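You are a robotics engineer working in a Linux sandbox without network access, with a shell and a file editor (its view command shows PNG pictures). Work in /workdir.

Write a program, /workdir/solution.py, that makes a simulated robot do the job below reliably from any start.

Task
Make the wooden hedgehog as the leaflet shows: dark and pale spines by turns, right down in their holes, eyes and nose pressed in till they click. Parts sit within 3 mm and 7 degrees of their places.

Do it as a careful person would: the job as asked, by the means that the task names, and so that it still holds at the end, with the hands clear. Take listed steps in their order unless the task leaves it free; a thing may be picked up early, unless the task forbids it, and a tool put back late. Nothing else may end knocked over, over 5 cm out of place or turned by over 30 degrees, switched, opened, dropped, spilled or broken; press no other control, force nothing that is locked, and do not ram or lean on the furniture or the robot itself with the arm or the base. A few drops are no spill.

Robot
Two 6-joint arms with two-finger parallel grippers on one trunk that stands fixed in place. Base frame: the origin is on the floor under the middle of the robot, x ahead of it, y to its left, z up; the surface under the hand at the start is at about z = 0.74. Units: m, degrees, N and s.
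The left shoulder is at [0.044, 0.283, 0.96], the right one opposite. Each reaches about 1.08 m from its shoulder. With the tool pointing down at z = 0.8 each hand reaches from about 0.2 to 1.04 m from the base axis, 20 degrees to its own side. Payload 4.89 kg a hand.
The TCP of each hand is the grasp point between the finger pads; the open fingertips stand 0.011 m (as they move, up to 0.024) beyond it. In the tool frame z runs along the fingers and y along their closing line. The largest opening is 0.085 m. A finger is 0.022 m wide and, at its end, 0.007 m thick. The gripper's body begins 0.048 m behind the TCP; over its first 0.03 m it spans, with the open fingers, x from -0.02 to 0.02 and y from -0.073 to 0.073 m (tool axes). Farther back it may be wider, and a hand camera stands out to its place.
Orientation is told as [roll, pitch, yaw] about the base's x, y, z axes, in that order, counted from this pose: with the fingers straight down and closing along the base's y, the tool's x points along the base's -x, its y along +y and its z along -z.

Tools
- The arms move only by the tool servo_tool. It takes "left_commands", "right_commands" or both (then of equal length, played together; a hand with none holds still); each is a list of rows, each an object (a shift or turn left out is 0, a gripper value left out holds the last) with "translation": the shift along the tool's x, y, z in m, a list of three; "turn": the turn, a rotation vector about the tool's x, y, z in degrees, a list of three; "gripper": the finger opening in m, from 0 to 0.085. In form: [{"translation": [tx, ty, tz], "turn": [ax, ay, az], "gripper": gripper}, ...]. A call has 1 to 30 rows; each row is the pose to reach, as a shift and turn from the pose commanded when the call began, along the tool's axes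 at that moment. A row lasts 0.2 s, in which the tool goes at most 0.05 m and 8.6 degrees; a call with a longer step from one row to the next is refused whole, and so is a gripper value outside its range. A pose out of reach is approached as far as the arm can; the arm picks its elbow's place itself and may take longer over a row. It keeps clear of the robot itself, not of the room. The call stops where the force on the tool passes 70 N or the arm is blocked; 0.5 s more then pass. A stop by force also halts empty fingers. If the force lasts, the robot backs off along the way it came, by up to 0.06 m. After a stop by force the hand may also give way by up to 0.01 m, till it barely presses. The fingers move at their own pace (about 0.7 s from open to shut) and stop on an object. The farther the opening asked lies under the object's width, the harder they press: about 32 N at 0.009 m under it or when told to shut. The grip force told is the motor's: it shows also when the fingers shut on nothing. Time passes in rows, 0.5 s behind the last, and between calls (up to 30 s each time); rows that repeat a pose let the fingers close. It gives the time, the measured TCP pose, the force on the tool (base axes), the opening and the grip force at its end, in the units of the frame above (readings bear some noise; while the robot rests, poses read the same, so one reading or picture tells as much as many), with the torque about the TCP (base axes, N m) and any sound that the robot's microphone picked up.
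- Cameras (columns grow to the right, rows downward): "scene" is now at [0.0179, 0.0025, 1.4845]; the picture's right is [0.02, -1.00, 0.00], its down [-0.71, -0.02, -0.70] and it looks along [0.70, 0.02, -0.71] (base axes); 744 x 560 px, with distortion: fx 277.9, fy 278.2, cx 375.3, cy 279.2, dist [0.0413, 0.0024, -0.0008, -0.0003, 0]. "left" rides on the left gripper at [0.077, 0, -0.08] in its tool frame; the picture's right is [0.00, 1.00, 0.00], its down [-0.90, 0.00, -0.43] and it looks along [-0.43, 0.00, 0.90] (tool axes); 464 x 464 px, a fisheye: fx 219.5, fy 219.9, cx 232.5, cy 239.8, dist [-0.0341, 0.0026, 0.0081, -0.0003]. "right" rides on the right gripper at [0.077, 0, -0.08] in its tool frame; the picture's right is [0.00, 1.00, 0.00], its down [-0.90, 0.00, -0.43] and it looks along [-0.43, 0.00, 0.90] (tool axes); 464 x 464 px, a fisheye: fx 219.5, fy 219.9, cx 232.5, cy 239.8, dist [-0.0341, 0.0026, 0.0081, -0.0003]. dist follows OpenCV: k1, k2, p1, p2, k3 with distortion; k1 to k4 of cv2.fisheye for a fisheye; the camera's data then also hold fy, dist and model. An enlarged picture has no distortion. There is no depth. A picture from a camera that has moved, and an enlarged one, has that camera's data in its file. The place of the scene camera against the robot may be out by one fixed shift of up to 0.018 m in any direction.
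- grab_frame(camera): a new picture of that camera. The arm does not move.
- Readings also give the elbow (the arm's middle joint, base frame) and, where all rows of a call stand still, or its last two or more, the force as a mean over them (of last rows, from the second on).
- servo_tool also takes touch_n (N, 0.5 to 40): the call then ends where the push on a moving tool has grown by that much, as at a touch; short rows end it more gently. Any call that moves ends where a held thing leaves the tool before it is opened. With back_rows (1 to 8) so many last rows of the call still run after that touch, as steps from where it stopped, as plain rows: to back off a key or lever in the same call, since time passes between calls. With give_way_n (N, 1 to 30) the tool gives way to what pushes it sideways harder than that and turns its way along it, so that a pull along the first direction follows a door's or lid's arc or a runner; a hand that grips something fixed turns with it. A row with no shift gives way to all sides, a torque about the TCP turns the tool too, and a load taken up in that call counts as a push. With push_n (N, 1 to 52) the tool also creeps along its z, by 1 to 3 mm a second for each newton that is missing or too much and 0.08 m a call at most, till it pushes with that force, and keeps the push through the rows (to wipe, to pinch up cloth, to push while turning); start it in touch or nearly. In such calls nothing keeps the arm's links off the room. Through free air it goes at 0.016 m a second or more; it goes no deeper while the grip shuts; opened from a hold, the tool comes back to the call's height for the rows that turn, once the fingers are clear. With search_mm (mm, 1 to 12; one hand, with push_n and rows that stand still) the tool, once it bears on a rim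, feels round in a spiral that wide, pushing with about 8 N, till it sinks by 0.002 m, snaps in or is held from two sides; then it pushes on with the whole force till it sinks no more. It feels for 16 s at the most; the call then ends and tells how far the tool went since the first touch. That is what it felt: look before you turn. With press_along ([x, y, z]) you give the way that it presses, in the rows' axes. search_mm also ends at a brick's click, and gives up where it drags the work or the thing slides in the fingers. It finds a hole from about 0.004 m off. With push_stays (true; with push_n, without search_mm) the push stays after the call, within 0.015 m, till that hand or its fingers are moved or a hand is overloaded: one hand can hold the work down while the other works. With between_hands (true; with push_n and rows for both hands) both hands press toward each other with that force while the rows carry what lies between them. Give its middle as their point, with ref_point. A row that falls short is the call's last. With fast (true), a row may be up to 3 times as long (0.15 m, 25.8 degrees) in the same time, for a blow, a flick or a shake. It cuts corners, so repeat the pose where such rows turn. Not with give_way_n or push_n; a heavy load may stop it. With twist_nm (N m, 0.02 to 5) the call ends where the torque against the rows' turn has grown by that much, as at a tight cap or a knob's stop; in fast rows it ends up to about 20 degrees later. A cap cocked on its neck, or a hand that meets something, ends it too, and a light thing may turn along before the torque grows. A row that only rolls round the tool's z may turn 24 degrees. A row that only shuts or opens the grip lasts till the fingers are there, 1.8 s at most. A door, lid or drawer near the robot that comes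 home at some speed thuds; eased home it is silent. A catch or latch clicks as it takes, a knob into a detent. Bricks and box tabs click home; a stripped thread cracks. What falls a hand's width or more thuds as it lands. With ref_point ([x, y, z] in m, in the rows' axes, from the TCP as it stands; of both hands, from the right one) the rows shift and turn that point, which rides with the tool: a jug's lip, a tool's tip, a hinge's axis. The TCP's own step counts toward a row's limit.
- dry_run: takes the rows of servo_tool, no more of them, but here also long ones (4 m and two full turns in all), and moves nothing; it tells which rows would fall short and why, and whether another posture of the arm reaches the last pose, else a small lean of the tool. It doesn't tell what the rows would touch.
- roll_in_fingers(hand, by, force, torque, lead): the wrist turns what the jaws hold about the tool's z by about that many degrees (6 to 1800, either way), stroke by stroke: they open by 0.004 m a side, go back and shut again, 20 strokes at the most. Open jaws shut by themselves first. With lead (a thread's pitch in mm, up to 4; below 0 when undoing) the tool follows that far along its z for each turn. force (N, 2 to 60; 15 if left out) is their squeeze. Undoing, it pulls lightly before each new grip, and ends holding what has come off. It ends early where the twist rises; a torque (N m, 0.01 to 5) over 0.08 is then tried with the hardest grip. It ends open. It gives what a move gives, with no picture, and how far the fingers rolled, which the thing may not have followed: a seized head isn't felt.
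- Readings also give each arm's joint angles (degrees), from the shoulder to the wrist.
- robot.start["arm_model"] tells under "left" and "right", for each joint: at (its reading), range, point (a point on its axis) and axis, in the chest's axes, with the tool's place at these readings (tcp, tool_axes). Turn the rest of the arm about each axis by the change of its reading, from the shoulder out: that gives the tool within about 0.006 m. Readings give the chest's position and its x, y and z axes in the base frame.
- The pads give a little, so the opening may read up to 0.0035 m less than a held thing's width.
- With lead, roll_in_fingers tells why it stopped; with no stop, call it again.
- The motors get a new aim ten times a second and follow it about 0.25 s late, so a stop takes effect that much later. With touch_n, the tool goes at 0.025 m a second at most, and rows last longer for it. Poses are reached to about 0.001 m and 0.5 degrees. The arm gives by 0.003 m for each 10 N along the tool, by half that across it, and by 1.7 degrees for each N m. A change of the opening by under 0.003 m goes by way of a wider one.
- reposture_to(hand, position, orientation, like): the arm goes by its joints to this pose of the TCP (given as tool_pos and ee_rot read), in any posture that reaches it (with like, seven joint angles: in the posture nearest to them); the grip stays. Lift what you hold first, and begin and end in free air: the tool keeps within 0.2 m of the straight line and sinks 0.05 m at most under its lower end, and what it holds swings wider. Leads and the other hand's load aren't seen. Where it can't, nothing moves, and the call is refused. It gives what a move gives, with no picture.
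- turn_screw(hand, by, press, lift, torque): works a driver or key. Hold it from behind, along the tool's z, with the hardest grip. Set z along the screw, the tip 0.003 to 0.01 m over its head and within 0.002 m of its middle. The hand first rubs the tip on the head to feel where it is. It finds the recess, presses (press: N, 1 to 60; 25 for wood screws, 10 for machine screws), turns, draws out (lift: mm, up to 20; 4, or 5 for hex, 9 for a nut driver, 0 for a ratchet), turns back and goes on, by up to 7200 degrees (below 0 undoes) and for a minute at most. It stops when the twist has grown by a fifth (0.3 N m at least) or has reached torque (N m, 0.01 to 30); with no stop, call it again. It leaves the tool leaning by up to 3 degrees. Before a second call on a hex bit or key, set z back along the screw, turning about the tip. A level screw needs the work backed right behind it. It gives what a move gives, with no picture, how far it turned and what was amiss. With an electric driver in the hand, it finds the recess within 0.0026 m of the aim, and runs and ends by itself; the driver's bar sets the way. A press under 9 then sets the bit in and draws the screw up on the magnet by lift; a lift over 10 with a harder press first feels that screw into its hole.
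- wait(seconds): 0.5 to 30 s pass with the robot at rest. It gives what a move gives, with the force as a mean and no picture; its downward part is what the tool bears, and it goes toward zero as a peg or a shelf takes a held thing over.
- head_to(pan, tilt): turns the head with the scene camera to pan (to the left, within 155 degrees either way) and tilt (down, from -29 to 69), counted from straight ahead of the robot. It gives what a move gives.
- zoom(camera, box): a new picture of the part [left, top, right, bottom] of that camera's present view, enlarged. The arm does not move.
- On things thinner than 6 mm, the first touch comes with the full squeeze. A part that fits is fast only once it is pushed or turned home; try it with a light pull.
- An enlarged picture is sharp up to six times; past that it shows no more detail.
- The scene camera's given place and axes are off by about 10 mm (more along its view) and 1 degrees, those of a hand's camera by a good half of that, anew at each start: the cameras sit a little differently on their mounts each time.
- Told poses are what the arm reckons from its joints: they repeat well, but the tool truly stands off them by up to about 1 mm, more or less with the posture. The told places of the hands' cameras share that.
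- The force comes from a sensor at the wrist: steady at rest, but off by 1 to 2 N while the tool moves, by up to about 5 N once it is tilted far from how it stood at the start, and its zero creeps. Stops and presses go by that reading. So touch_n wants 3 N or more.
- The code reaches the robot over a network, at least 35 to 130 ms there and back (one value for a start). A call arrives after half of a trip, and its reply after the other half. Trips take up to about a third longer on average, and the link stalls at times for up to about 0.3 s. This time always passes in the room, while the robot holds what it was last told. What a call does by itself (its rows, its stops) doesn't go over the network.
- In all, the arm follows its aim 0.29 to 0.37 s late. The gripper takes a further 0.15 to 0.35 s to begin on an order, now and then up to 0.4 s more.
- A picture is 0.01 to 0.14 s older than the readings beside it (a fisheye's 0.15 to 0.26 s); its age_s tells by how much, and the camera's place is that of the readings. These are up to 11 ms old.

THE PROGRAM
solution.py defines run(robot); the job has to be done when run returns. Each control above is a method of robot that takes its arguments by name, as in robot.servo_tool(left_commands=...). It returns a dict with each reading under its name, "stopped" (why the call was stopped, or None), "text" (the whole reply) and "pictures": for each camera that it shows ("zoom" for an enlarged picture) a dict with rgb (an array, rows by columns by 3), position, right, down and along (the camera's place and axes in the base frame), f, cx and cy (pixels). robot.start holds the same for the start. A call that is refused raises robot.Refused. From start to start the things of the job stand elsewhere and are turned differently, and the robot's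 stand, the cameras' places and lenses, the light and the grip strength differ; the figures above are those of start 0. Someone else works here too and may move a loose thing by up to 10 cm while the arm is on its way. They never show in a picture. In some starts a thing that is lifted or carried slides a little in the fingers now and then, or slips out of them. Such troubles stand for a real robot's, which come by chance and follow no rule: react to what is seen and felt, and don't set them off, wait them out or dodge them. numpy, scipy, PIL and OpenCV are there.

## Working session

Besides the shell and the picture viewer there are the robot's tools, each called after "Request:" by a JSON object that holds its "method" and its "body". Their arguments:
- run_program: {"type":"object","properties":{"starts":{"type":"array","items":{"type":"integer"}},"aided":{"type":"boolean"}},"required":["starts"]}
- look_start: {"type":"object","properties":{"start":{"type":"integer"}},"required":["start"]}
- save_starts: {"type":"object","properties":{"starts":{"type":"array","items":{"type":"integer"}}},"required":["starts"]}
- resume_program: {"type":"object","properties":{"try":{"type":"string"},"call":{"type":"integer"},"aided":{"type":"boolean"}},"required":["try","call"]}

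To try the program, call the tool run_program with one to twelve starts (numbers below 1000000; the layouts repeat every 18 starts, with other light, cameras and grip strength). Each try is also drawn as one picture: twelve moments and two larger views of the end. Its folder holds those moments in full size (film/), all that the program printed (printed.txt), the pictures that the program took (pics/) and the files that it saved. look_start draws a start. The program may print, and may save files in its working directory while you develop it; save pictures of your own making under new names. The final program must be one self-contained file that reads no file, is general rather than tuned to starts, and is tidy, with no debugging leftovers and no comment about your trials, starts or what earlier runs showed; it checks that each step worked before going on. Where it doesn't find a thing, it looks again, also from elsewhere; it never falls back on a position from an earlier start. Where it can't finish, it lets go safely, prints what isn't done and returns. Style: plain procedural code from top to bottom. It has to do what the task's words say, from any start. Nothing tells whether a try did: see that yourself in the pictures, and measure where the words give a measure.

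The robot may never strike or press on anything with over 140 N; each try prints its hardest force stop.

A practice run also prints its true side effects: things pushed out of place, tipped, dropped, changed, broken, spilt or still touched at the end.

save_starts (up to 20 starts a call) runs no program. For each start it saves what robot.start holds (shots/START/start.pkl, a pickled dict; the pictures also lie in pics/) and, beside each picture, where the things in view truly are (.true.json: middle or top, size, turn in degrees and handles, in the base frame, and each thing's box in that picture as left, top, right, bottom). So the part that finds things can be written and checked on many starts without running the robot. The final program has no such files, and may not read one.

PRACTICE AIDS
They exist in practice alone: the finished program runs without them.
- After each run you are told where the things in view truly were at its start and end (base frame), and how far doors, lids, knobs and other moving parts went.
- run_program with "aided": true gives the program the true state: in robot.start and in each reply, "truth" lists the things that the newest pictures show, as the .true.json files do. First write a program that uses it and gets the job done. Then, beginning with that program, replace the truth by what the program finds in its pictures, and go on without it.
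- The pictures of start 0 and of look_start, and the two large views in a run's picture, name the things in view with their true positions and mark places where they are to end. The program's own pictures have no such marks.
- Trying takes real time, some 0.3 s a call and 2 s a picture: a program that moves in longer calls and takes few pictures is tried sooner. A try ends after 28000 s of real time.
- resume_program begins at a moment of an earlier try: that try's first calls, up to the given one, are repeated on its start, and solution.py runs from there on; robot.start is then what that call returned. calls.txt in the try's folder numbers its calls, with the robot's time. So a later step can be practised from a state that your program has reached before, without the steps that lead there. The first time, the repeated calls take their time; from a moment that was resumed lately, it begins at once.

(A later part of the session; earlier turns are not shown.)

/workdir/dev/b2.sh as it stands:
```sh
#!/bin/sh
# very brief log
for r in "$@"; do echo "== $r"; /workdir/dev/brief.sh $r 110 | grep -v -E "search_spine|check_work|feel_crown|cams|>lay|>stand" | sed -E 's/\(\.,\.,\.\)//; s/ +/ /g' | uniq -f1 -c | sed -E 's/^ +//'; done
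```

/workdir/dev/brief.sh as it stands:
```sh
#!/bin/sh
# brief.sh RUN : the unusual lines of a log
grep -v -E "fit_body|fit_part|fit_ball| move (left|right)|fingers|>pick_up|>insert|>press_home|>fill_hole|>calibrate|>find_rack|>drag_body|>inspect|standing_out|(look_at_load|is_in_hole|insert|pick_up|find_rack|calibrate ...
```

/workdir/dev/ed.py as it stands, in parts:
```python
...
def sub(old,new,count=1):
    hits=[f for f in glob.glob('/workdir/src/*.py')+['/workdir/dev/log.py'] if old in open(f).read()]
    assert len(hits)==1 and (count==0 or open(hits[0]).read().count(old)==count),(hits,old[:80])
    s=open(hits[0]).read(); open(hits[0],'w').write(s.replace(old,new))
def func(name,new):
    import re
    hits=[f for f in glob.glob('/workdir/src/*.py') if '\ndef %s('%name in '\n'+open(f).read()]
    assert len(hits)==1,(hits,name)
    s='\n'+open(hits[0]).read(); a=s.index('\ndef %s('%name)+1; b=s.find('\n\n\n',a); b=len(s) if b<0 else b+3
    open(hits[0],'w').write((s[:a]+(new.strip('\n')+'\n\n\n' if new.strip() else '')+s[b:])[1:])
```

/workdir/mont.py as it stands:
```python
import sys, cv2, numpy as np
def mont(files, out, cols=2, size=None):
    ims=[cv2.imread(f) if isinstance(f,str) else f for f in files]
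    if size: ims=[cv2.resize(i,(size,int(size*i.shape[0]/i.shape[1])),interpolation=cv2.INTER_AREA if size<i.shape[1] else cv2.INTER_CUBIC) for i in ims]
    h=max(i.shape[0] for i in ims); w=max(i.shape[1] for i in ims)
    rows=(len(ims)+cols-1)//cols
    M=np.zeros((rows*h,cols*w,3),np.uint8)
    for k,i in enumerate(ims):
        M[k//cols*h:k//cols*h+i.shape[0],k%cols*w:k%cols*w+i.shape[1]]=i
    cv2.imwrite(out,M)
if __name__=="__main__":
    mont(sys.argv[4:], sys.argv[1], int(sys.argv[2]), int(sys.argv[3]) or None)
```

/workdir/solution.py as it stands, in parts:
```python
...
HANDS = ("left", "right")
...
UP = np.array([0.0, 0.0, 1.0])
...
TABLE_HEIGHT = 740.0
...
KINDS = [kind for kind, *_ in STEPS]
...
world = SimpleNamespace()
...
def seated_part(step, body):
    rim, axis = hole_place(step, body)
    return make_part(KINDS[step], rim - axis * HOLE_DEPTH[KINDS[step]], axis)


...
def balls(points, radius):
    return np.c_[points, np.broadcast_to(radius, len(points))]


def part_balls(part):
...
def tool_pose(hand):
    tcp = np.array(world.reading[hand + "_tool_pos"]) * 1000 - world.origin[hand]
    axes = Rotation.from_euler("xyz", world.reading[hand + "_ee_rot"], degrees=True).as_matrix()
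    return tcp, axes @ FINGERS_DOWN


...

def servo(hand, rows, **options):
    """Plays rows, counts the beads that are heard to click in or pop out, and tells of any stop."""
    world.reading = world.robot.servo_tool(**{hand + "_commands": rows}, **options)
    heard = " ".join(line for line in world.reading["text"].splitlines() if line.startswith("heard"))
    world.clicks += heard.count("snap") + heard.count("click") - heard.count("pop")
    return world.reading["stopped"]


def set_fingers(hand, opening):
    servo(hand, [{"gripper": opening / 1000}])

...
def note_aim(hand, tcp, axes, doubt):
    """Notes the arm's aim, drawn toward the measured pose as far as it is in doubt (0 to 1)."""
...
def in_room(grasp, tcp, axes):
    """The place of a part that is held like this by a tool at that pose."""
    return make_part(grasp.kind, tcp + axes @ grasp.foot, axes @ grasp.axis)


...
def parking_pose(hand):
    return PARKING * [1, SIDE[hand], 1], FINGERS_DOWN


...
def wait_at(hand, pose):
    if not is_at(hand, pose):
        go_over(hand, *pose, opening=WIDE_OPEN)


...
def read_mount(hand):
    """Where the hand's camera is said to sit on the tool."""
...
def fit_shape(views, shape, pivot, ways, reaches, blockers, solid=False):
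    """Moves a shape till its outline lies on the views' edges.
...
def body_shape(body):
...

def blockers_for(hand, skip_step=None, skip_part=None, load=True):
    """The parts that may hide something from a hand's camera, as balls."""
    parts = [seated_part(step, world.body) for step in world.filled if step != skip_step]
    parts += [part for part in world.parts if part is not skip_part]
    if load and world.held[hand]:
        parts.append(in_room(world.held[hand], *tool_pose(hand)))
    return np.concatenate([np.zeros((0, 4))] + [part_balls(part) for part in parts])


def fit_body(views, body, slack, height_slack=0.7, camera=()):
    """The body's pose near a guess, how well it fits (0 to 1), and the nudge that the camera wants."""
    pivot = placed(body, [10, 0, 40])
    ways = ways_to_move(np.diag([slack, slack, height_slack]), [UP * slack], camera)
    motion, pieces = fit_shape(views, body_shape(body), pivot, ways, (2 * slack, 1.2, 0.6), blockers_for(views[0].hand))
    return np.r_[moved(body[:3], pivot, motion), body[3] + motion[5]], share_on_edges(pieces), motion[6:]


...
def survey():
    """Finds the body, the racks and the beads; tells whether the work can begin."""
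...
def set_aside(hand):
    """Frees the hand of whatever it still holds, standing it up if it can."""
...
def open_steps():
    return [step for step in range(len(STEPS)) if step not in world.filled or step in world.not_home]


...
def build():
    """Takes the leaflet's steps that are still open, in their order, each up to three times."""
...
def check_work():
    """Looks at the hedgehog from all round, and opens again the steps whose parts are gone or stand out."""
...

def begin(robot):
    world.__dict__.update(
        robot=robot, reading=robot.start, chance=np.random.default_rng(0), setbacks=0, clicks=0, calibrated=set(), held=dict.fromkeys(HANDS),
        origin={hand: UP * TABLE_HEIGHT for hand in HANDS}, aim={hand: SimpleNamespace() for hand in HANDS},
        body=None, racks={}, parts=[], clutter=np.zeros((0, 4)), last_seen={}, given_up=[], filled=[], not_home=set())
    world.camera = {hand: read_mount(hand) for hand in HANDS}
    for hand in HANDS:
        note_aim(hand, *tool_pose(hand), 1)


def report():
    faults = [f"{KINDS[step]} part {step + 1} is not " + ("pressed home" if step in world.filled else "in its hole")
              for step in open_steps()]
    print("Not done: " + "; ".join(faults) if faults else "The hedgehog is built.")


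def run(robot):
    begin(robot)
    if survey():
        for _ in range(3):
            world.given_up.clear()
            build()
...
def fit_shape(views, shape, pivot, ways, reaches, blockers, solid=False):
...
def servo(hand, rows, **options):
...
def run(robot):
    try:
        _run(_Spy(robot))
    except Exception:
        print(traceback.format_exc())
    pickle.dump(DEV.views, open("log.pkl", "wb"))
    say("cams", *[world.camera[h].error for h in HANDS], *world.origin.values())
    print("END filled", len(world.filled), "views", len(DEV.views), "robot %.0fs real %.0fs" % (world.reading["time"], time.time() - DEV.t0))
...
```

```bash
cd /workdir && dev/b2.sh 022_start20 022_start33 022_start22 | cut -c1-130 | head -190
```

```text
== 022_start20
1  90 inspect_bead -> nose[617.4 -168.2 17.0][0.0 0.0]
1  102 inspect_bead -> eye[646.5 87.5 14.0][0.0 0.0]
1  106 inspect_bead -> eye[654.5 209.4 14.0][0.0 0.0]
1  180 pick_up -> False
1  191 inspect_bead -> nose[649.9 -258.0 8.0][16.9 -66.1]
1  214 lay_down -> True
1  224 inspect_bead -> nose[658.5 -157.6 8.0][70.0 11.2]
1  258 plan_drag () -> (left,left,left,left,left,left,left,left)
1  282 plan_drag () -> (left,left,back,back,back,back,back)
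1  301 plan_drag () -> (left,back,back,back,back,back)
1  316 plan_drag () -> (back,back,back,back)
== 022_start33
1  88 inspect_bead -> nose[629.1 -237.6 17.0][0.0 0.0]
1  99 inspect_bead -> eye[607.0 224.8 14.0][0.0 0.0]
1  104 inspect_bead -> eye[651.8 207.9 14.0][0.0 0.0]
1  203 plan_drag () -> (left,left,ahead,ahead,ahead,ahead,ahead,ahead)
1  221 plan_drag () -> (ahead,ahead,ahead,ahead,left,left,left,left)
1  241 plan_drag () -> (ahead,ahead,ahead,ahead,ahead,left,left,left)
1  261 plan_drag () -> (left,left,left,left,left,left,left,left)
1  420 INJECTED DROP
1  420 insert -> False
1  433 inspect_spine -> dark[767.6 121.8 17.8][-21.3 -61.1]
1  469 lay_down -> True
1  481 inspect_spine -> dark[638.6 -268.8 6.0][3.1 86.9]
1  497 INJECTED DROP
1  497 insert -> False
1  508 inspect_spine -> dark[661.5 -108.3 6.0][63.6 26.4]
1  529 lay_down -> True
1  546 inspect_spine -> dark[659.2 91.3 6.0][45.0 45.0]
2  678 INJECTED DROP
1  681 insert -> False
1  691 inspect_spine -> dark[768.9 87.8 6.0][-83.5 6.5]
1  722 lay_down -> True
1  743 inspect_spine -> dark[637.2 -271.2 6.0][0.6 89.4]
1  762 INJECTED DROP
1  762 insert -> False
1  772 inspect_spine -> dark[648.3 -45.2 6.0][-11.1 78.9]
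1  804 lay_down -> True
1  814 inspect_spine -> dark[659.3 90.5 6.0][-44.9 -45.1]
2  859 INJECTED DROP
1  892 insert -> False
1  903 inspect_spine -> dark[614.2 129.7 6.0][-52.2 37.8]
== 022_start22
1  85 inspect_bead -> nose[646.2 -137.8 17.0][0.0 0.0]
1  96 inspect_bead -> eye[615.0 241.9 14.0][0.0 0.0]
1  101 inspect_bead -> eye[649.0 147.0 14.0][0.0 0.0]
1  175 INJECTED DROP
1  175 pick_up -> False
1  184 inspect_bead -> nose[644.3 -155.1 8.0][-4.7 -72.9]
1  483 INJECTED DROP
1  483 insert -> False
1  492 inspect_spine -> dark[640.3 77.1 6.0][-82.8 -7.2]
1  522 lay_down -> True
1  534 inspect_spine -> dark[656.7 -87.4 6.0][43.0 -47.0]
1  573 INJECTED DROP
```

```bash
cd /workdir && awk '$1>=165 && $1<=260' runs/022_start20/log.txt | cut -c1-230 | head -70; dev/b2.sh 022_start26 | cut -c1-130 | head -40
```

```text
 168   move left [717.7 -84.0 69.9] R[0.1 0.0 0.2] off [0.3 -0.4 3.7] 0.22 F [-1.0 0.5 7.9] w 0.00  heard: snap
 170  press_home -> True
 170  >fill_hole 2
 170   >pick_up right nose[617.4 -168.2 17.0][0.0 0.0] -> nose[693.9 -106.2 37.1][0.0 0.0] gnose[0.0 0.0 19.9][-20.0 0.0] R[-0.0 -20.0 20.0] m33.3
 180    move right [610.6 -170.8 66.5] R[0.2 -20.1 19.7] off [-0.4 -0.3 0.8] 0.31 F [-0.4 -1.3 0.8] w 26.40  heard: thud
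 180    fit_ball (v37) (nose[617.3 -168.1 17.0][0.0 0.0],0.00) by [-0.1 0.1 0.0] ERR [-30.7 85.9 6.5] tilt 0/76
 180   pick_up -> False
 184    fit_body (v38) -> ([721.7 -44.4 -0.2 65.9],0.99) [721.0 -44.0 30.0 66.0 0.0]
 184    fit_body (v38) -> ([721.7 -44.4 -0.2 65.9],0.99) [721.0 -44.0 30.0 66.0 0.0]
 184   find_body right -> True
 186   >inspect_bead right nose [649.7 -257.2 10.0]
 191    fit_ball (v40,v41) (nose[649.9 -258.1 7.1][0.0 0.0],0.86) by [0.0 -0.1 -1.0] ERR [1.9 -4.1 -3.4] tilt 0/76
 191   inspect_bead -> nose[649.9 -258.0 8.0][16.9 -66.1]
 191   >pick_up right nose[649.9 -258.0 8.0][16.9 -66.1] -> nose[659.4 -159.9 12.0][73.6 -0.0] gnose[-7.0 -0.4 19.4][-61.1 -24.1] R[-0.6 -1.3 -47.4] m30.0
 199    fit_ball (v42) (nose[649.9 -258.3 8.0][16.9 -66.1],0.81) by [0.0 -0.3 0.0] ERR [0.6 -0.2 0.7] tilt 74/76
 201    move right [645.3 -252.1 27.1] R[-0.5 -1.2 -47.6] off [-0.0 0.4 -0.1] 0.22 F [-0.3 0.1 0.2] w 26.40  
 202    fingers 0 -> 15.20 F [-0.3 -0.2 0.0] 21.30 
 204   pick_up -> True
 204   >lay_down right [652.4 -162.5 31.2] R[-0.6 -1.3 25.0]
 210    move right [652.2 -162.6 27.0] R[-0.4 -1.2 25.0] off [-0.2 -0.1 0.3] 0.20 F [-0.3 0.3 0.3] w 15.20  
 212    fingers 21.17 -> 20.80 F [-0.3 -0.2 0.5] 0.00 
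 214   lay_down -> True
 217    fit_body (v43) -> ([721.6 -44.4 -0.0 66.0],0.99) [721.0 -44.0 30.0 66.0 0.0]
 217    fit_body (v43) -> ([721.6 -44.5 -0.0 66.0],0.99) [721.0 -44.0 30.0 66.0 0.0]
 217   find_body right -> True
 220   >inspect_bead right nose [658.5 -158.0 10.0]
 224    fit_ball (v45,v46) (nose[658.6 -157.6 7.6][0.0 0.0],0.87) by [0.2 0.0 -0.7] ERR [4.6 0.4 -2.9] tilt 0/76
 224   inspect_bead -> nose[658.5 -157.6 8.0][70.0 11.2]
 224   >pick_up right nose[658.5 -157.6 8.0][70.0 11.2] -> nose[693.7 -107.0 37.0][0.0 0.0] gnose[-7.5 0.0 20.4][-40.0 0.0] R[-0.0 33.6 11.7] m32.0
 229    fit_ball (v47) (nose[658.8 -157.9 8.0][70.0 11.2],0.91) by [0.2 -0.3 0.0] ERR [0.6 -0.8 0.7] tilt 74/76
 231    move right [663.9 -156.7 29.5] R[0.2 33.6 11.7] off [0.2 0.2 0.3] 0.19 F [0.6 1.1 -1.5] w 26.00  
 233    fingers 0 -> 15.60 F [0.5 1.3 -1.6] 21.20 
 235   pick_up -> True
 235   >insert right 2
 239    fit_body (v48) -> ([721.7 -43.9 1.0 66.3],0.70) [721.0 -44.0 30.0 66.0 0.0]
 240    fit_body (v49) -> ([721.7 -43.7 0.6 66.4],0.67) [721.0 -44.0 30.0 66.0 0.0]
 240     fit_part (v50,v52) (nose[695.1 -106.0 61.0][-1.4 0.8],0.93,0.85) by [0.4 0.4 -0.2] ERR [0.3 -0.1 -0.5] tilt 2/3
 240    look_at_load right -> True
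 244    move right [682.0 -121.8 48.6] R[1.9 -39.7 48.5] off [0.2 -0.4 -0.2] 0.13 F [-0.5 -1.5 0.0] w 15.60  
 246    fingers 20.50 -> 20.40 F [0.2 -1.5 0.2] 0.00 
 247   insert -> True
 247    fit_body (v53) -> ([721.7 -43.9 0.8 66.6],0.58) [721.0 -44.0 30.0 66.0 0.0]
 247     fit_ball (v53) (nose[694.2 -106.2 34.2][0.0 0.0],0.86) by [-0.2 0.2 -0.3] ERR [1.2 0.8 -0.3] tilt 0/0
 247    standing_out (v53) 2 -> -0.25
 247   is_in_hole right 2 -> True
 247  fill_hole -> True
 247  >press_home 2
 251   fit_body (v54) -> ([722.0 -44.5 0.0 66.0],0.96) [721.0 -44.0 30.0 66.0 0.0]
 252   fingers 0 -> 0.00 F [-0.1 0.2 -0.2] 15.60 
 256   move right [694.6 -106.7 64.6] R[-0.1 -0.2 10.2] off [0.4 0.3 3.8] 0.30 F [-2.1 -0.6 9.2] w 0.00  heard: snap
 258  press_home -> True
 258  plan_drag (.,.,.) () -> (left,left,left,left,left,left,left,left)
 258  >drag_body (left,left,left,left,left,left,left,left) (.,.,.)
== 022_start26
1  88 inspect_bead -> nose[666.1 -133.0 17.0][0.0 0.0]
1  100 inspect_bead -> eye[675.7 225.9 14.0][0.0 0.0]
1  104 inspect_bead -> eye[747.7 269.8 6.0][-4.1 -77.2]
1  130 lay_down -> True
1  147 inspect_bead -> eye[710.4 -108.9 6.0][1.5 77.8]
1  172 INJECTED DROP
1  172 insert -> False
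7  286 inspect_bead -> None
3  425 fill_hole -> False
1  456 plan_drag () -> (left,left,ahead,ahead,ahead,ahead,right,right)
1  483 plan_drag () -> (ahead,ahead,ahead,ahead,right,right,right,right)
1  518 plan_drag () -> (right,right,right,right,right,right,right,right)
1  554 plan_drag () -> (back,back,back,right,right,right,right,right)
1  582 plan_drag () -> (right,right,right,right,right,right,back,back)
1  612 plan_drag () -> (right,right,back,back,back,back,back,back)
1  638 plan_drag () -> (back,back,back,back,back,back,right,right)
1  665 plan_drag () -> (right,right,back,back,back,back,back,left)
1  691 plan_drag () -> (back,back,back,back,left)
1  718 plan_drag () -> (left)
2  765 INJECTED DROP
1  882 insert -> False
1  896 inspect_spine -> pale[747.9 -137.8 6.0][-80.8 9.2]
1  922 lay_down -> True
1  939 inspect_spine -> pale[690.7 71.9 6.0][89.7 0.3]
10 1251 inspect_bead -> None
3 1446 fill_hole -> False
12 1496 inspect_bead -> None
3 1692 fill_hole -> False
```

```bash
cd /workdir && ls shots shots/0 shots/0/pics dev runs | head -150; python3 -c "
import json
d=json.load(open('shots/0/pics/000_scene.true.json'))
print(json.dumps(d)[:1500])"; cat dev/off.py; cat dev/v.py
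```

```text
dev:
b2.sh
base.py
brief.sh
col.py
cover.py
e1.py
e2.py
e3.py
e4.py
e5.py
e6.py
ed.py
fit1.py
fit2.py
fit3.py
ins.py
log.py
mc.py
off.py
ortho.py
show.py
v.py

runs:
002_start0
003_start12
004_start12
005_start12
006_start11
006_start12
007_start11
007_start12
007_start29
007_start30
008_start12
008_start29
009_start10
009_start17
009_start8
009_start9
010_start10
010_start5
010_start6
011_start12
011_start4
012_start4
013_start4
014_start4
015_start12
015_start13
015_start6
015_start8
016_start0
016_start14
016_start17
016_start7
017_start14
018_start12
018_start13
018_start4
018_start6
019_start10
019_start4
020_start12
020_start16
020_start3
021_start1
021_start15
021_start2
021_start5
022_start20
022_start22
022_start26
022_start33

shots:
0
1
10
11
12
13
14
15
16
17
2
3
4
5
6
7
8
9

shots/0:
pics
start.pkl

shots/0/pics:
000_left.json
000_left.png
000_left.true.json
000_right.json
000_right.png
000_right.true.json
000_scene.json
000_scene.png
000_scene.true.json
{"time_s": 0.0, "things": [{"name": "hedgehog body", "centre": [0.754, -0.083, 0.77], "size": [0.163, 0.098, 0.06], "yaw": 164.0, "tilt": 0, "foot_top_z": [0.74, 0.8], "box": [389, 255, 417, 288]}, {"name": "walnut spine", "centre": [0.74, 0.195, 0.782], "size": [0.012, 0.012, 0.076], "yaw": -90.0, "tilt": 0, "foot_top_z": [0.744, 0.82], "box": [327, 259, 330, 273]}, {"name": "maple spine", "centre": [0.74, -0.175, 0.782], "size": [0.012, 0.012, 0.076], "yaw": -90.0, "tilt": 0, "foot_top_z": [0.744, 0.82], "box": [429, 260, 433, 274]}, {"name": "walnut spine", "centre": [0.74, 0.155, 0.782], "size": [0.012, 0.012, 0.076], "yaw": -90.0, "tilt": 0, "foot_top_z": [0.744, 0.82], "box": [338, 259, 341, 273]}, {"name": "maple spine", "centre": [0.74, -0.215, 0.782], "size": [0.012, 0.012, 0.076], "yaw":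 -90.0, "tilt": 0, "foot_top_z": [0.744, 0.82], "box": [439, 260, 444, 274]}, {"name": "walnut spine", "centre": [0.782, 0.195, 0.782], "size": [0.012, 0.012, 0.076], "yaw": -90.0, "tilt": 0, "foot_top_z": [0.744, 0.82], "box": [328, 251, 332, 265]}, {"name": "maple spine", "centre": [0.782, -0.175, 0.782], "size": [0.012, 0.012, 0.076], "yaw": -90.0, "tilt": 0, "foot_top_z": [0.744, 0.82], "box": [427, 252, 432, 266]}, {"name": "walnut spine", "centre": [0.782, 0.155, 0.782], "size": [0.012, 0.012, 0.076], "yaw": -90.0, "tilt": 0, "foot_top_z": [0.744, 0.82], "box": [339, 251, 343, 265]}, {"name": "maple spine", "centre": [0.782, -0.215, 0.782], "size": [0.012, 0.012, 0.076], "yaw":
import time,sys,pickle,glob,os
sys.path.insert(0,'/workdir')
from mont import mont
for f in sorted(glob.glob('/workdir/src/[0-9]*.py')): exec(compile(open(f).read(),f,'exec'))
np.set_printoptions(precision=2,suppress=True,linewidth=200)
def reset():
    world.origin={h:UP*740 for h in HANDS}; world.camera={h:SimpleNamespace(error=np.zeros(6),mat_colour=np.log([118,144,126])) for h in HANDS}
    world.filled=[];world.parts=[];world.racks={};world.held={h:None for h in HANDS};world.clutter=np.zeros((0,4))
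reset(); world.chance=np.random.default_rng(0); world.setbacks=0
def oldview(z):
    world.reading=z['read']; return make_view(z['hand'],z)
def draw(view,shape,col=(0,255,255),im=None,k=1):
    if im is None: im=cv2.resize((view.rgb[:,:,::-1]*(0.6+0.4*view.clear[...,None])).astype(np.uint8),None,fx=k,fy=k,interpolation=cv2.INTER_CUBIC)
    for cloud,_ in shape:
        p,n=contour(project(view,cloud),cloud,5)
        for u in project(view,p): cv2.circle(im,tuple(int(v*16) for v in (u+.5)*k-.5),10,col,-1,cv2.LINE_AA,4)
    return im
_cache={}
def runlog(run):
    if run not in _cache:
        if len(_cache)>1: _cache.clear()
        _cache[run]=pickle.load(open(sorted(glob.glob('/workdir/runs/%s*/log.pkl'%run))[0],'rb'))
    return _cache[run]
def view(run,i):
    import copy
    z=runlog(run)[i]; world.__dict__.update(copy.deepcopy(z['state']))
    for c in world.camera.values(): c.__dict__.setdefault('mat_colour',np.log([118,144,126]))
    v=make_view(z['hand'],z['picture'],z.get('target'))
    if v.target is None: v.target=view_middle(v)
    if isinstance(world.racks,list): world.racks=dict(zip(SPINES,world.racks))
    v.id=i; v.truth=z['truth']; return v
def tr(v,name):
    return [np.r_[np.array(t['centre'])*1000-[0,0,740],t.get('yaw',0),t.get('tilt',0)] for t in v.truth or [] if name in t['name']]
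def crop(v,p,r,shape=(),size=300):
    c=project(v,p); h=r*pixels_per_mm(v,p); k=size/2/h
    M=np.array([[k,0,size/2-k*c[0]],[0,k,size/2-k*c[1]]])
    im=cv2.warpAffine(v.rgb[:,:,::-1].astype(np.uint8),M,(size,size),flags=cv2.INTER_CUBIC)
    for cloud,_ in shape:
        q,n=contour(project(v,cloud),cloud,5)
        for u in project(v,q): cv2.circle(im,tuple(int(x*16) for x in M@np.r_[u,1]),8,(0,255,255),-1,cv2.LINE_AA,4)
    return im
exec(open('/workdir/dev/off.py').read())
ims=[]
L=runlog(sys.argv[1])
for i in map(int,sys.argv[2].split(',')):
    z=L[i]; im=z['picture']['rgb'][:,:,::-1].copy(); k=int(sys.argv[4])/im.shape[0]
    im=cv2.resize(im,None,fx=k,fy=k,interpolation=cv2.INTER_AREA)
    for d,q,_ in z['dots'][-1:]:
        for u in d: cv2.circle(im,tuple(int(v*16) for v in (u+.5)*k-.5),8,(0,255,255),-1,cv2.LINE_AA,4)
    cv2.putText(im,'%d %s'%(i,z['tag']),(2,12),0,.45,(255,255,255),1); ims.append(im)
c=int(sys.argv[3]); ims+=[ims[0]*0]*(-len(ims)%c)
cv2.imwrite('/tmp/m.png',np.vstack([np.hstack(ims[i:i+c]) for i in range(0,len(ims),c)]))
```

```bash
cd /workdir && python3 -c "
import cv2,numpy as np
ims=[]
for s in range(18):
    im=cv2.imread(f'shots/{s}/pics/000_scene.png')[185:345,215:535]
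    im=cv2.resize(im,None,fx=1.5,fy=1.5,interpolation=cv2.INTER_CUBIC); cv2.putText(im,str(s),(2,14),0,.5,(0,255,255),1); ims.append(im)
cv2.imwrite('/tmp/m.png',np.vstack([np.hstack(ims[i:i+3]) for i in range(0,18,3)]))"
```

```text
(no output)
```

View /tmp/m.png

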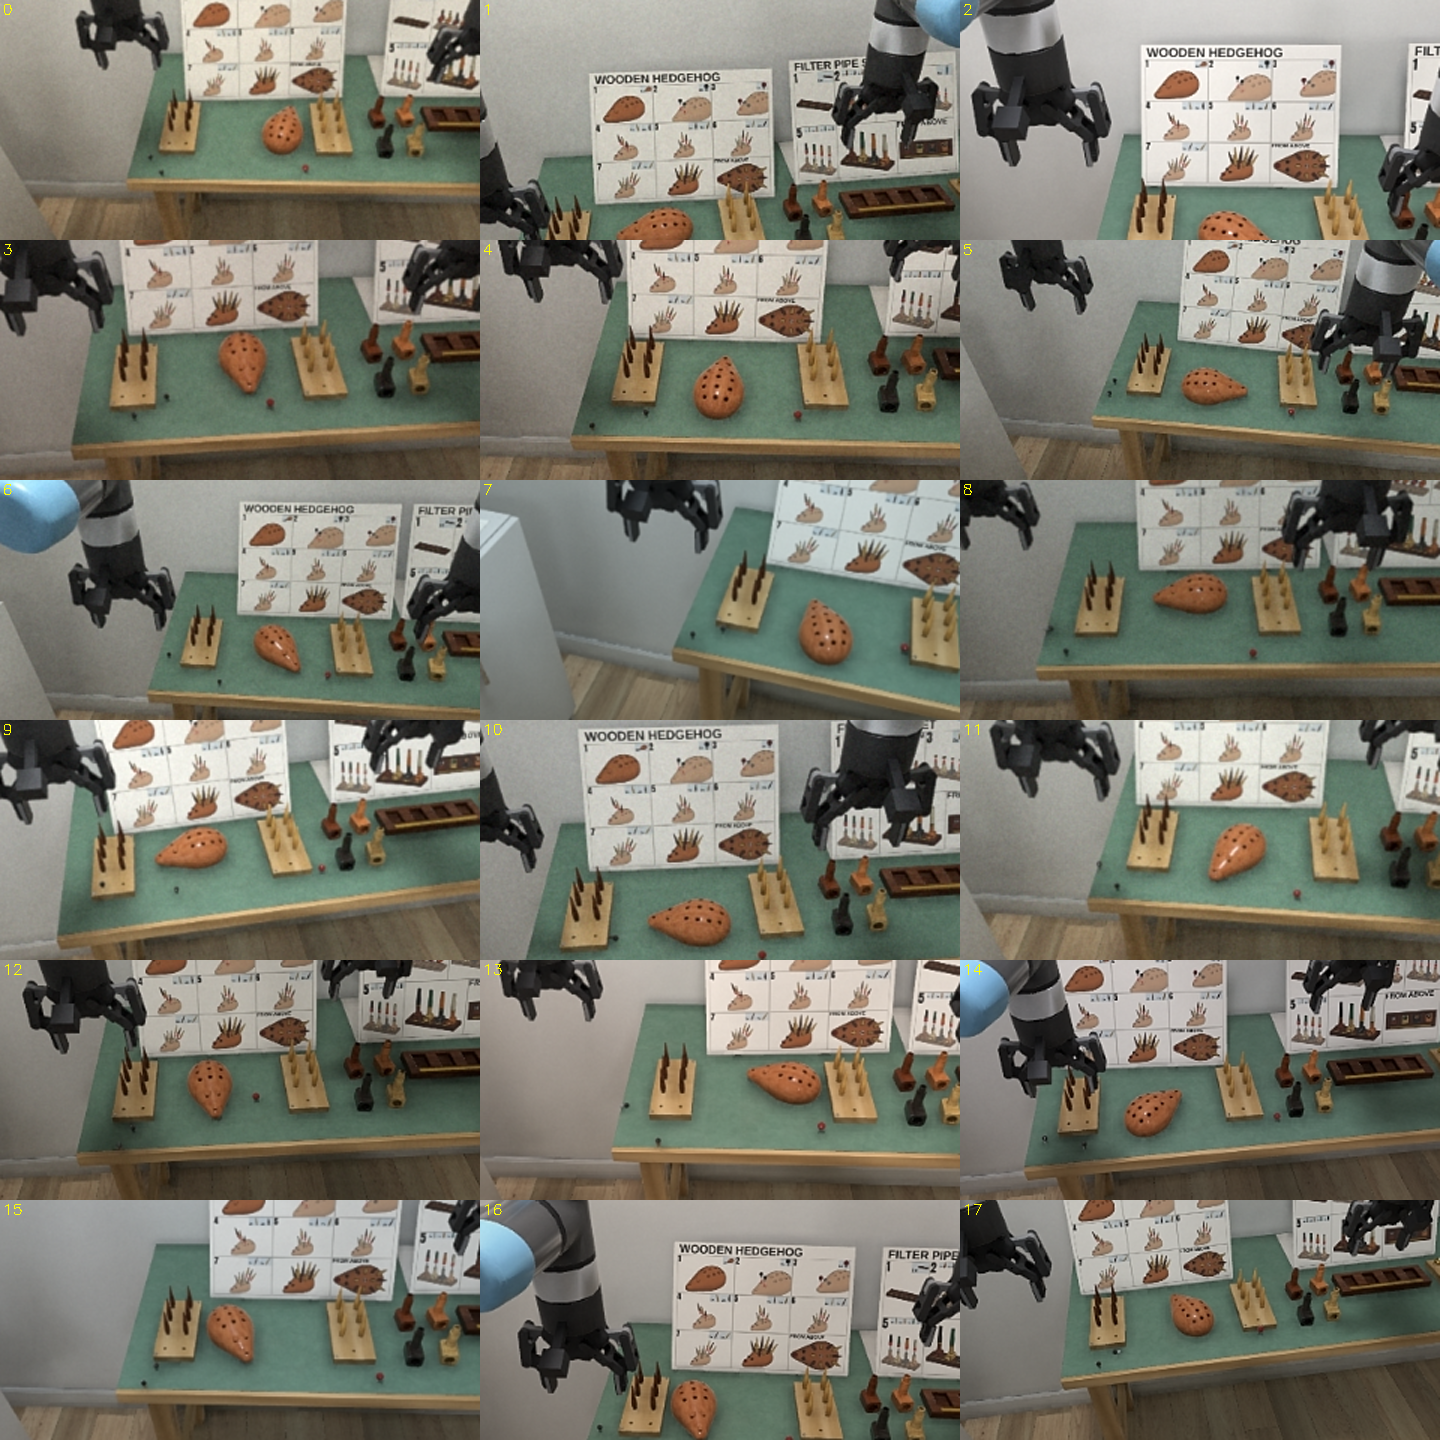

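```bash
cd /workdir && ls runs/*/log.pkl | wc -l && ls runs/002_start0 runs/002_start0/pics | head -30; ls runs/022_start20/pics | head -8; du -sh runs; df -h /workdir | tail -1
```

```text
43
runs/002_start0:
calls.txt
film
film.png
pics
printed.txt
solution.py

runs/002_start0/pics:
000_left.json
000_left.png
000_right.json
000_right.png
000_scene.json
000_scene.png
001_zoom.json
001_zoom.png
002_zoom.json
002_zoom.png
003_zoom.json
003_zoom.png
004_zoom.json
004_zoom.png
005_zoom.json
005_zoom.png
006_zoom.json
006_zoom.png
007_zoom.json
007_zoom.png
008_zoom.json
000_left.json
000_left.png
000_right.json
000_right.png
000_scene.json
000_scene.png
003_zoom.json
003_zoom.png
4.5G	runs
/dev/vda        252G  5.9G   76G   8% /
```

```bash
cd /workdir && cat runs/002_start0/solution.py | head -60; python3 -c "
import cv2,glob,numpy as np
fs=sorted(glob.glob('runs/002_start0/pics/*zoom.png'))[:12]
ims=[cv2.resize(cv2.imread(f),(200,200)) for f in fs]
ims+=[ims[0]*0]*(12-len(ims))
cv2.imwrite('/tmp/m.png',np.vstack([np.hstack(ims[i:i+6]) for i in (0,6)])); print(fs)"
```

```text
import pickle
def run(robot):
    s = robot.start
    print(s.keys())
    print(s["text"])
    print(s["arm_model"])
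    for t in s.get("truth", []): print(t)
    for box in ([330,165,450,255],[330,165,390,210],[390,165,450,210],[330,210,390,255],[390,210,450,255],[310,230,460,320],[375,245,435,295]):
        r = robot.zoom(camera="scene", box=box)
        print(r["text"])
    r = robot.zoom(camera="left", box=[30,180,150,300])
    r = robot.zoom(camera="left", box=[160,160,280,320])
    print({k:(v if k!='rgb' else v.shape) for k,v in r["pictures"]["zoom"].items()})
    print(dir(robot))
['runs/002_start0/pics/001_zoom.png', 'runs/002_start0/pics/002_zoom.png', 'runs/002_start0/pics/003_zoom.png', 'runs/002_start0/pics/004_zoom.png', 'runs/002_start0/pics/005_zoom.png', 'runs/002_start0/pics/006_zoom.png', 'runs/002_start0/pics/007_zoom.png', 'runs/002_start0/pics/008_zoom.png', 'runs/002_start0/pics/009_zoom.png']
```

```bash
cd /workdir && cat > /tmp/lf.py <<'E'
import cv2,glob,numpy as np,re,json
ref=cv2.imread('runs/002_start0/pics/001_zoom.png'); print(ref.shape)
cv2.imwrite('/tmp/m.png',ref)
E
python3 /tmp/lf.py
```

```text
(564, 744, 3)
```

View /tmp/m.png

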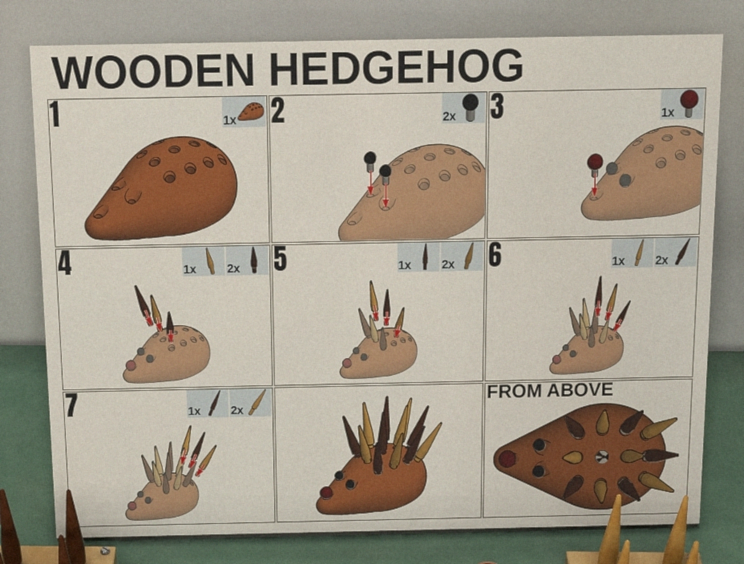

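```bash
cd /workdir && cat > /tmp/lf.py <<'E'
import cv2,glob,numpy as np,re,json
ref=cv2.imread('runs/002_start0/pics/001_zoom.png')
sift=cv2.SIFT_create()
mask=np.zeros(ref.shape[:2],np.uint8); mask[235:515,265:700]=1
k0,d0=sift.detectAndCompute(ref,mask)
bf=cv2.BFMatcher()
out=[]
for L in range(18):
    dirs=[d for d in sorted(glob.glob('runs/*'))[1:] if int(d.split('start')[1])%18==L]
    best=(0,np.zeros((210,330,3),np.uint8))
    for d in dirs[-2:]:
        fs=sorted(glob.glob(d+'/pics/*zoom.png'))
        for f in fs[:20]+fs[-5:]:
            im=cv2.imread(f); k,dd=sift.detectAndCompute(im,None)
            if dd is None or len(k)<10: continue
            m=[a for a,b in bf.knnMatch(d0,dd,k=2) if a.distance<0.8*b.distance]
            if len(m)<8: continue
            p=np.float32([k0[a.queryIdx].pt for a in m]); q=np.float32([k[a.trainIdx].pt for a in m])
            H,inl=cv2.findHomography(q,p,cv2.RANSAC,4)
            if H is None: continue
            P=p[inl[:,0]>0]; n=len({tuple(np.rint(u)) for u,v in zip(q[inl[:,0]>0],P) if v[0]>485 and v[1]>380})
            if n>best[0]: best=(n,cv2.warpPerspective(im,np.array([[1.5,0,-480*1.5],[0,1.5,-380*1.5],[0,0,1]])@H,(330,210),flags=cv2.INTER_CUBIC))
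    im=best[1]; cv2.putText(im,'%d (%d)'%(L,best[0]),(2,204),0,.55,(255,0,0),2); out.append(cv2.resize(im,None,fx=.7,fy=.7,interpolation=cv2.INTER_AREA))
cv2.imwrite('/tmp/m.png',np.vstack([np.hstack(out[i:i+6]) for i in range(0,18,6)]))
E
time python3 /tmp/lf.py
```

```text
real	0m34.152s
user	0m36.904s
sys	0m0.687s
```

View /tmp/m.png

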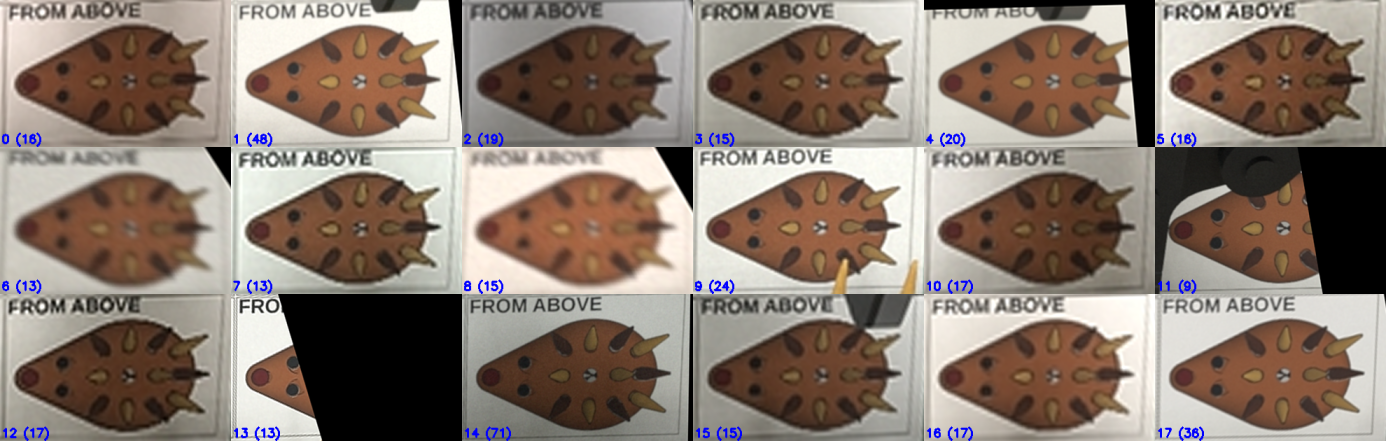

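```bash
cd /workdir && cat dev/ed.py && cp -r src /tmp/src_022 && cat > /tmp/e.py <<'E'
exec(open('/workdir/dev/ed.py').read())
func('servo','''def servo(hand, rows, **options):
    """Plays rows, counts the beads that are heard to click in or pop out, and tells of any stop."""
    try:
        world.reading = world.robot.servo_tool(**{hand + "_commands": rows}, **options)
    except world.robot.Refused as refusal:
        return f"refused: {refusal}"
    heard = " ".join(line for line in world.reading["text"].splitlines() if line.startswith("heard"))
    world.clicks += heard.count("snap") + heard.count("click") - heard.count("pop")
    return world.reading["stopped"]
''')
func('begin','''def begin(robot):
    world.robot, world.reading = robot, robot.start
    world.chance = np.random.default_rng(0)
    world.origin = {hand: UP * TABLE_HEIGHT for hand in HANDS}  # the mat's height, as each arm reckons it
    world.camera = {hand: read_mount(hand) for hand in HANDS}
    world.calibrated = set()
    world.held = dict.fromkeys(HANDS)  # each hand's grasp
    world.body = None  # x, y, z, yaw
    world.racks = {}  # their poses, by the kind of spine
    world.clutter = np.zeros((0, 4))  # things that are no part of the job, as balls
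    world.parts = []  # the loose parts whose places are known
    world.last_seen = {}  # where to begin the search for a missing part of each kind
    world.given_up = []  # the kinds of the parts that could not be found
    world.filled = []  # the steps whose parts are in their holes
    world.not_home = set()  # those of them that still have to be pressed
    world.clicks = 0
    world.setbacks = 0
    world.aim = {hand: SimpleNamespace() for hand in HANDS}
    for hand in HANDS:
        note_aim(hand, *tool_pose(hand), 1)
''')
func('report','''def make_hedgehog():
    """Builds, checks the work, and mends what the check finds."""
    for _ in range(3):
        world.given_up.clear()
        build()
        check_work()
        if not open_steps():
            return


def report():
    faults = [f"part {step + 1} ({KINDS[step]}) is not " + ("pressed home" if step in world.filled else "in its hole")
              for step in open_steps()]
    print("Not done: " + "; ".join(faults) if faults else "The hedgehog is built.")
''')
func('run','''def run(robot):
    begin(robot)
    try:
        if survey():
            make_hedgehog()
        else:
            print("The body and the two racks could not be found.")
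    except Exception as trouble:
        print(f"The work had to stop: {trouble!r}")
    for hand in HANDS:
        set_aside(hand)
    for hand in HANDS:
        wait_at(hand, parking_pose(hand))
    report()
''')
func('blockers_for','''def blockers_for(hand, skip_step=None, skip_part=None, load=True, body=None):
    """The parts that may hide something from a hand's camera, as balls."""
    body = world.body if body is None else body
    parts = [seated_part(step, body) for step in world.filled if step != skip_step]
    parts += [part for part in world.parts if part is not skip_part]
    if load and world.held[hand]:
        parts.append(in_room(world.held[hand], *tool_pose(hand)))
    return np.concatenate([np.zeros((0, 4))] + [part_balls(part) for part in parts])
''')
sub('''    motion, pieces = fit_shape(views, body_shape(body), pivot, ways, (2 * slack, 1.2, 0.6), blockers_for(views[0].hand))
''','''    blockers = blockers_for(views[0].hand, body=body)
    motion, pieces = fit_shape(views, body_shape(body), pivot, ways, (2 * slack, 1.2, 0.6), blockers)
''')
E
python3 /tmp/e.py && cat > build.sh <<'E'
#!/bin/sh
# build.sh [extra files] -> solution.py
cd /workdir && python3 - src/[0-9]*.py "$@" <<'P' && python3 -m py_compile solution.py
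import sys
open('solution.py','w').write("\n\n\n".join(open(f).read().strip("\n") for f in sys.argv[1:])+"\n")
P
E
./build.sh && cat > dev/lint.py <<'E'
import ast,collections,builtins,re
src=open('/workdir/solution.py').read(); t=ast.parse(src)
loads=collections.Counter(n.id for n in ast.walk(t) if isinstance(n,ast.Name) and isinstance(n.ctx,ast.Load))
top={}
for n in t.body:
    if isinstance(n,ast.FunctionDef): names=[n.name]
    elif isinstance(n,ast.Assign): names=[x.id for tg in n.targets for x in ast.walk(tg) if isinstance(x,ast.Name)]
    elif isinstance(n,(ast.Import,ast.ImportFrom)): names=[a.asname or a.name for a in n.names]
    else: names=[]
    for k in names:
        if k in top: print('twice',k)
        top[k]=n.lineno
        if not loads[k] and k!='run': print('unused',k)
for n in t.body:
    if isinstance(n,ast.FunctionDef):
        st={x.id for x in ast.walk(n) if isinstance(x,ast.Name) and isinstance(x.ctx,ast.Store)}|{a.arg for a in ast.walk(n) if isinstance(a,ast.arg)}|{f.name for f in ast.walk(n) if isinstance(f,(ast.FunctionDef,ast.ExceptHandler)) and f is not n}
        ld={x.id for x in ast.walk(n) if isinstance(x,ast.Name) and isinstance(x.ctx,ast.Load)}
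        for k in st-ld-{'_'}: print('unused local',n.name,k)
        for k in ld-st-set(top)-set(dir(builtins)): print('UNDEFINED',n.name,k)
        for k in st&set(top): print('shadows',n.name,k)
        for k in (ld-st)&set(top):
            if top[k]>n.lineno: print('forward',n.name,k)
        if not ast.get_docstring(n) and n.end_lineno-n.lineno>5: print('no doc',n.name)
for i,l in enumerate(src.split('\n'),1):
    if len(l)>120: print('long',i,len(l),l.strip()[:60])
    if l!=l.rstrip(): print('ws',i)
w=collections.Counter(re.findall(r'world\.(\w+)',src)); print(w)
print(len(src.split('\n')),'lines')
E
python3 dev/lint.py
```

```text
import glob
def sub(old,new,count=1):
    hits=[f for f in glob.glob('/workdir/src/*.py')+['/workdir/dev/log.py'] if old in open(f).read()]
    assert len(hits)==1 and (count==0 or open(hits[0]).read().count(old)==count),(hits,old[:80])
    s=open(hits[0]).read(); open(hits[0],'w').write(s.replace(old,new))
def func(name,new):
    import re
    hits=[f for f in glob.glob('/workdir/src/*.py') if '\ndef %s('%name in '\n'+open(f).read()]
    assert len(hits)==1,(hits,name)
    s='\n'+open(hits[0]).read(); a=s.index('\ndef %s('%name)+1; b=s.find('\n\n\n',a); b=len(s) if b<0 else b+3
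    open(hits[0],'w').write((s[:a]+(new.strip('\n')+'\n\n\n' if new.strip() else '')+s[b:])[1:])
no doc part_balls
forward choose_plan hand_for
forward free_spots room_on_mat
shadows contour run
no doc body_shape
forward map_table room_on_mat
forward bead_score all_of
forward inspect_bead at_rest
no doc let_go
no doc begin
no doc run
long 564 121 "turn": turn_vector(axes.T @ aim).tolist(), **fingers} for p
long 812 127 trials = amounts + chance.multivariate_normal(np.zeros(ways)
long 845 122 pixels, *others = (project(view, moved(points, pivot, m), m[
long 846 126 seen = (look_up(view.clear, pixels) > 0) & ~hidden(camera_of
long 1275 121 middle, miss = min((crossing(*pair) for pair in product(*ray
long 1398 127 view = take_view(hand, middle_of(part) + part.axis * (10 if 
Counter({'body': 45, 'held': 23, 'filled': 15, 'parts': 12, 'racks': 12, 'origin': 11, 'reading': 8, 'camera': 8, 'not_home': 8, 'clicks': 6, 'last_seen': 6, 'robot': 5, 'aim': 5, 'setbacks': 4, 'calibrated': 4, 'given_up': 4, 'clutter': 3, 'chance': 2, 'mat_from': 2, 'mat_to': 2, 'foreign': 2})
1949 lines
```

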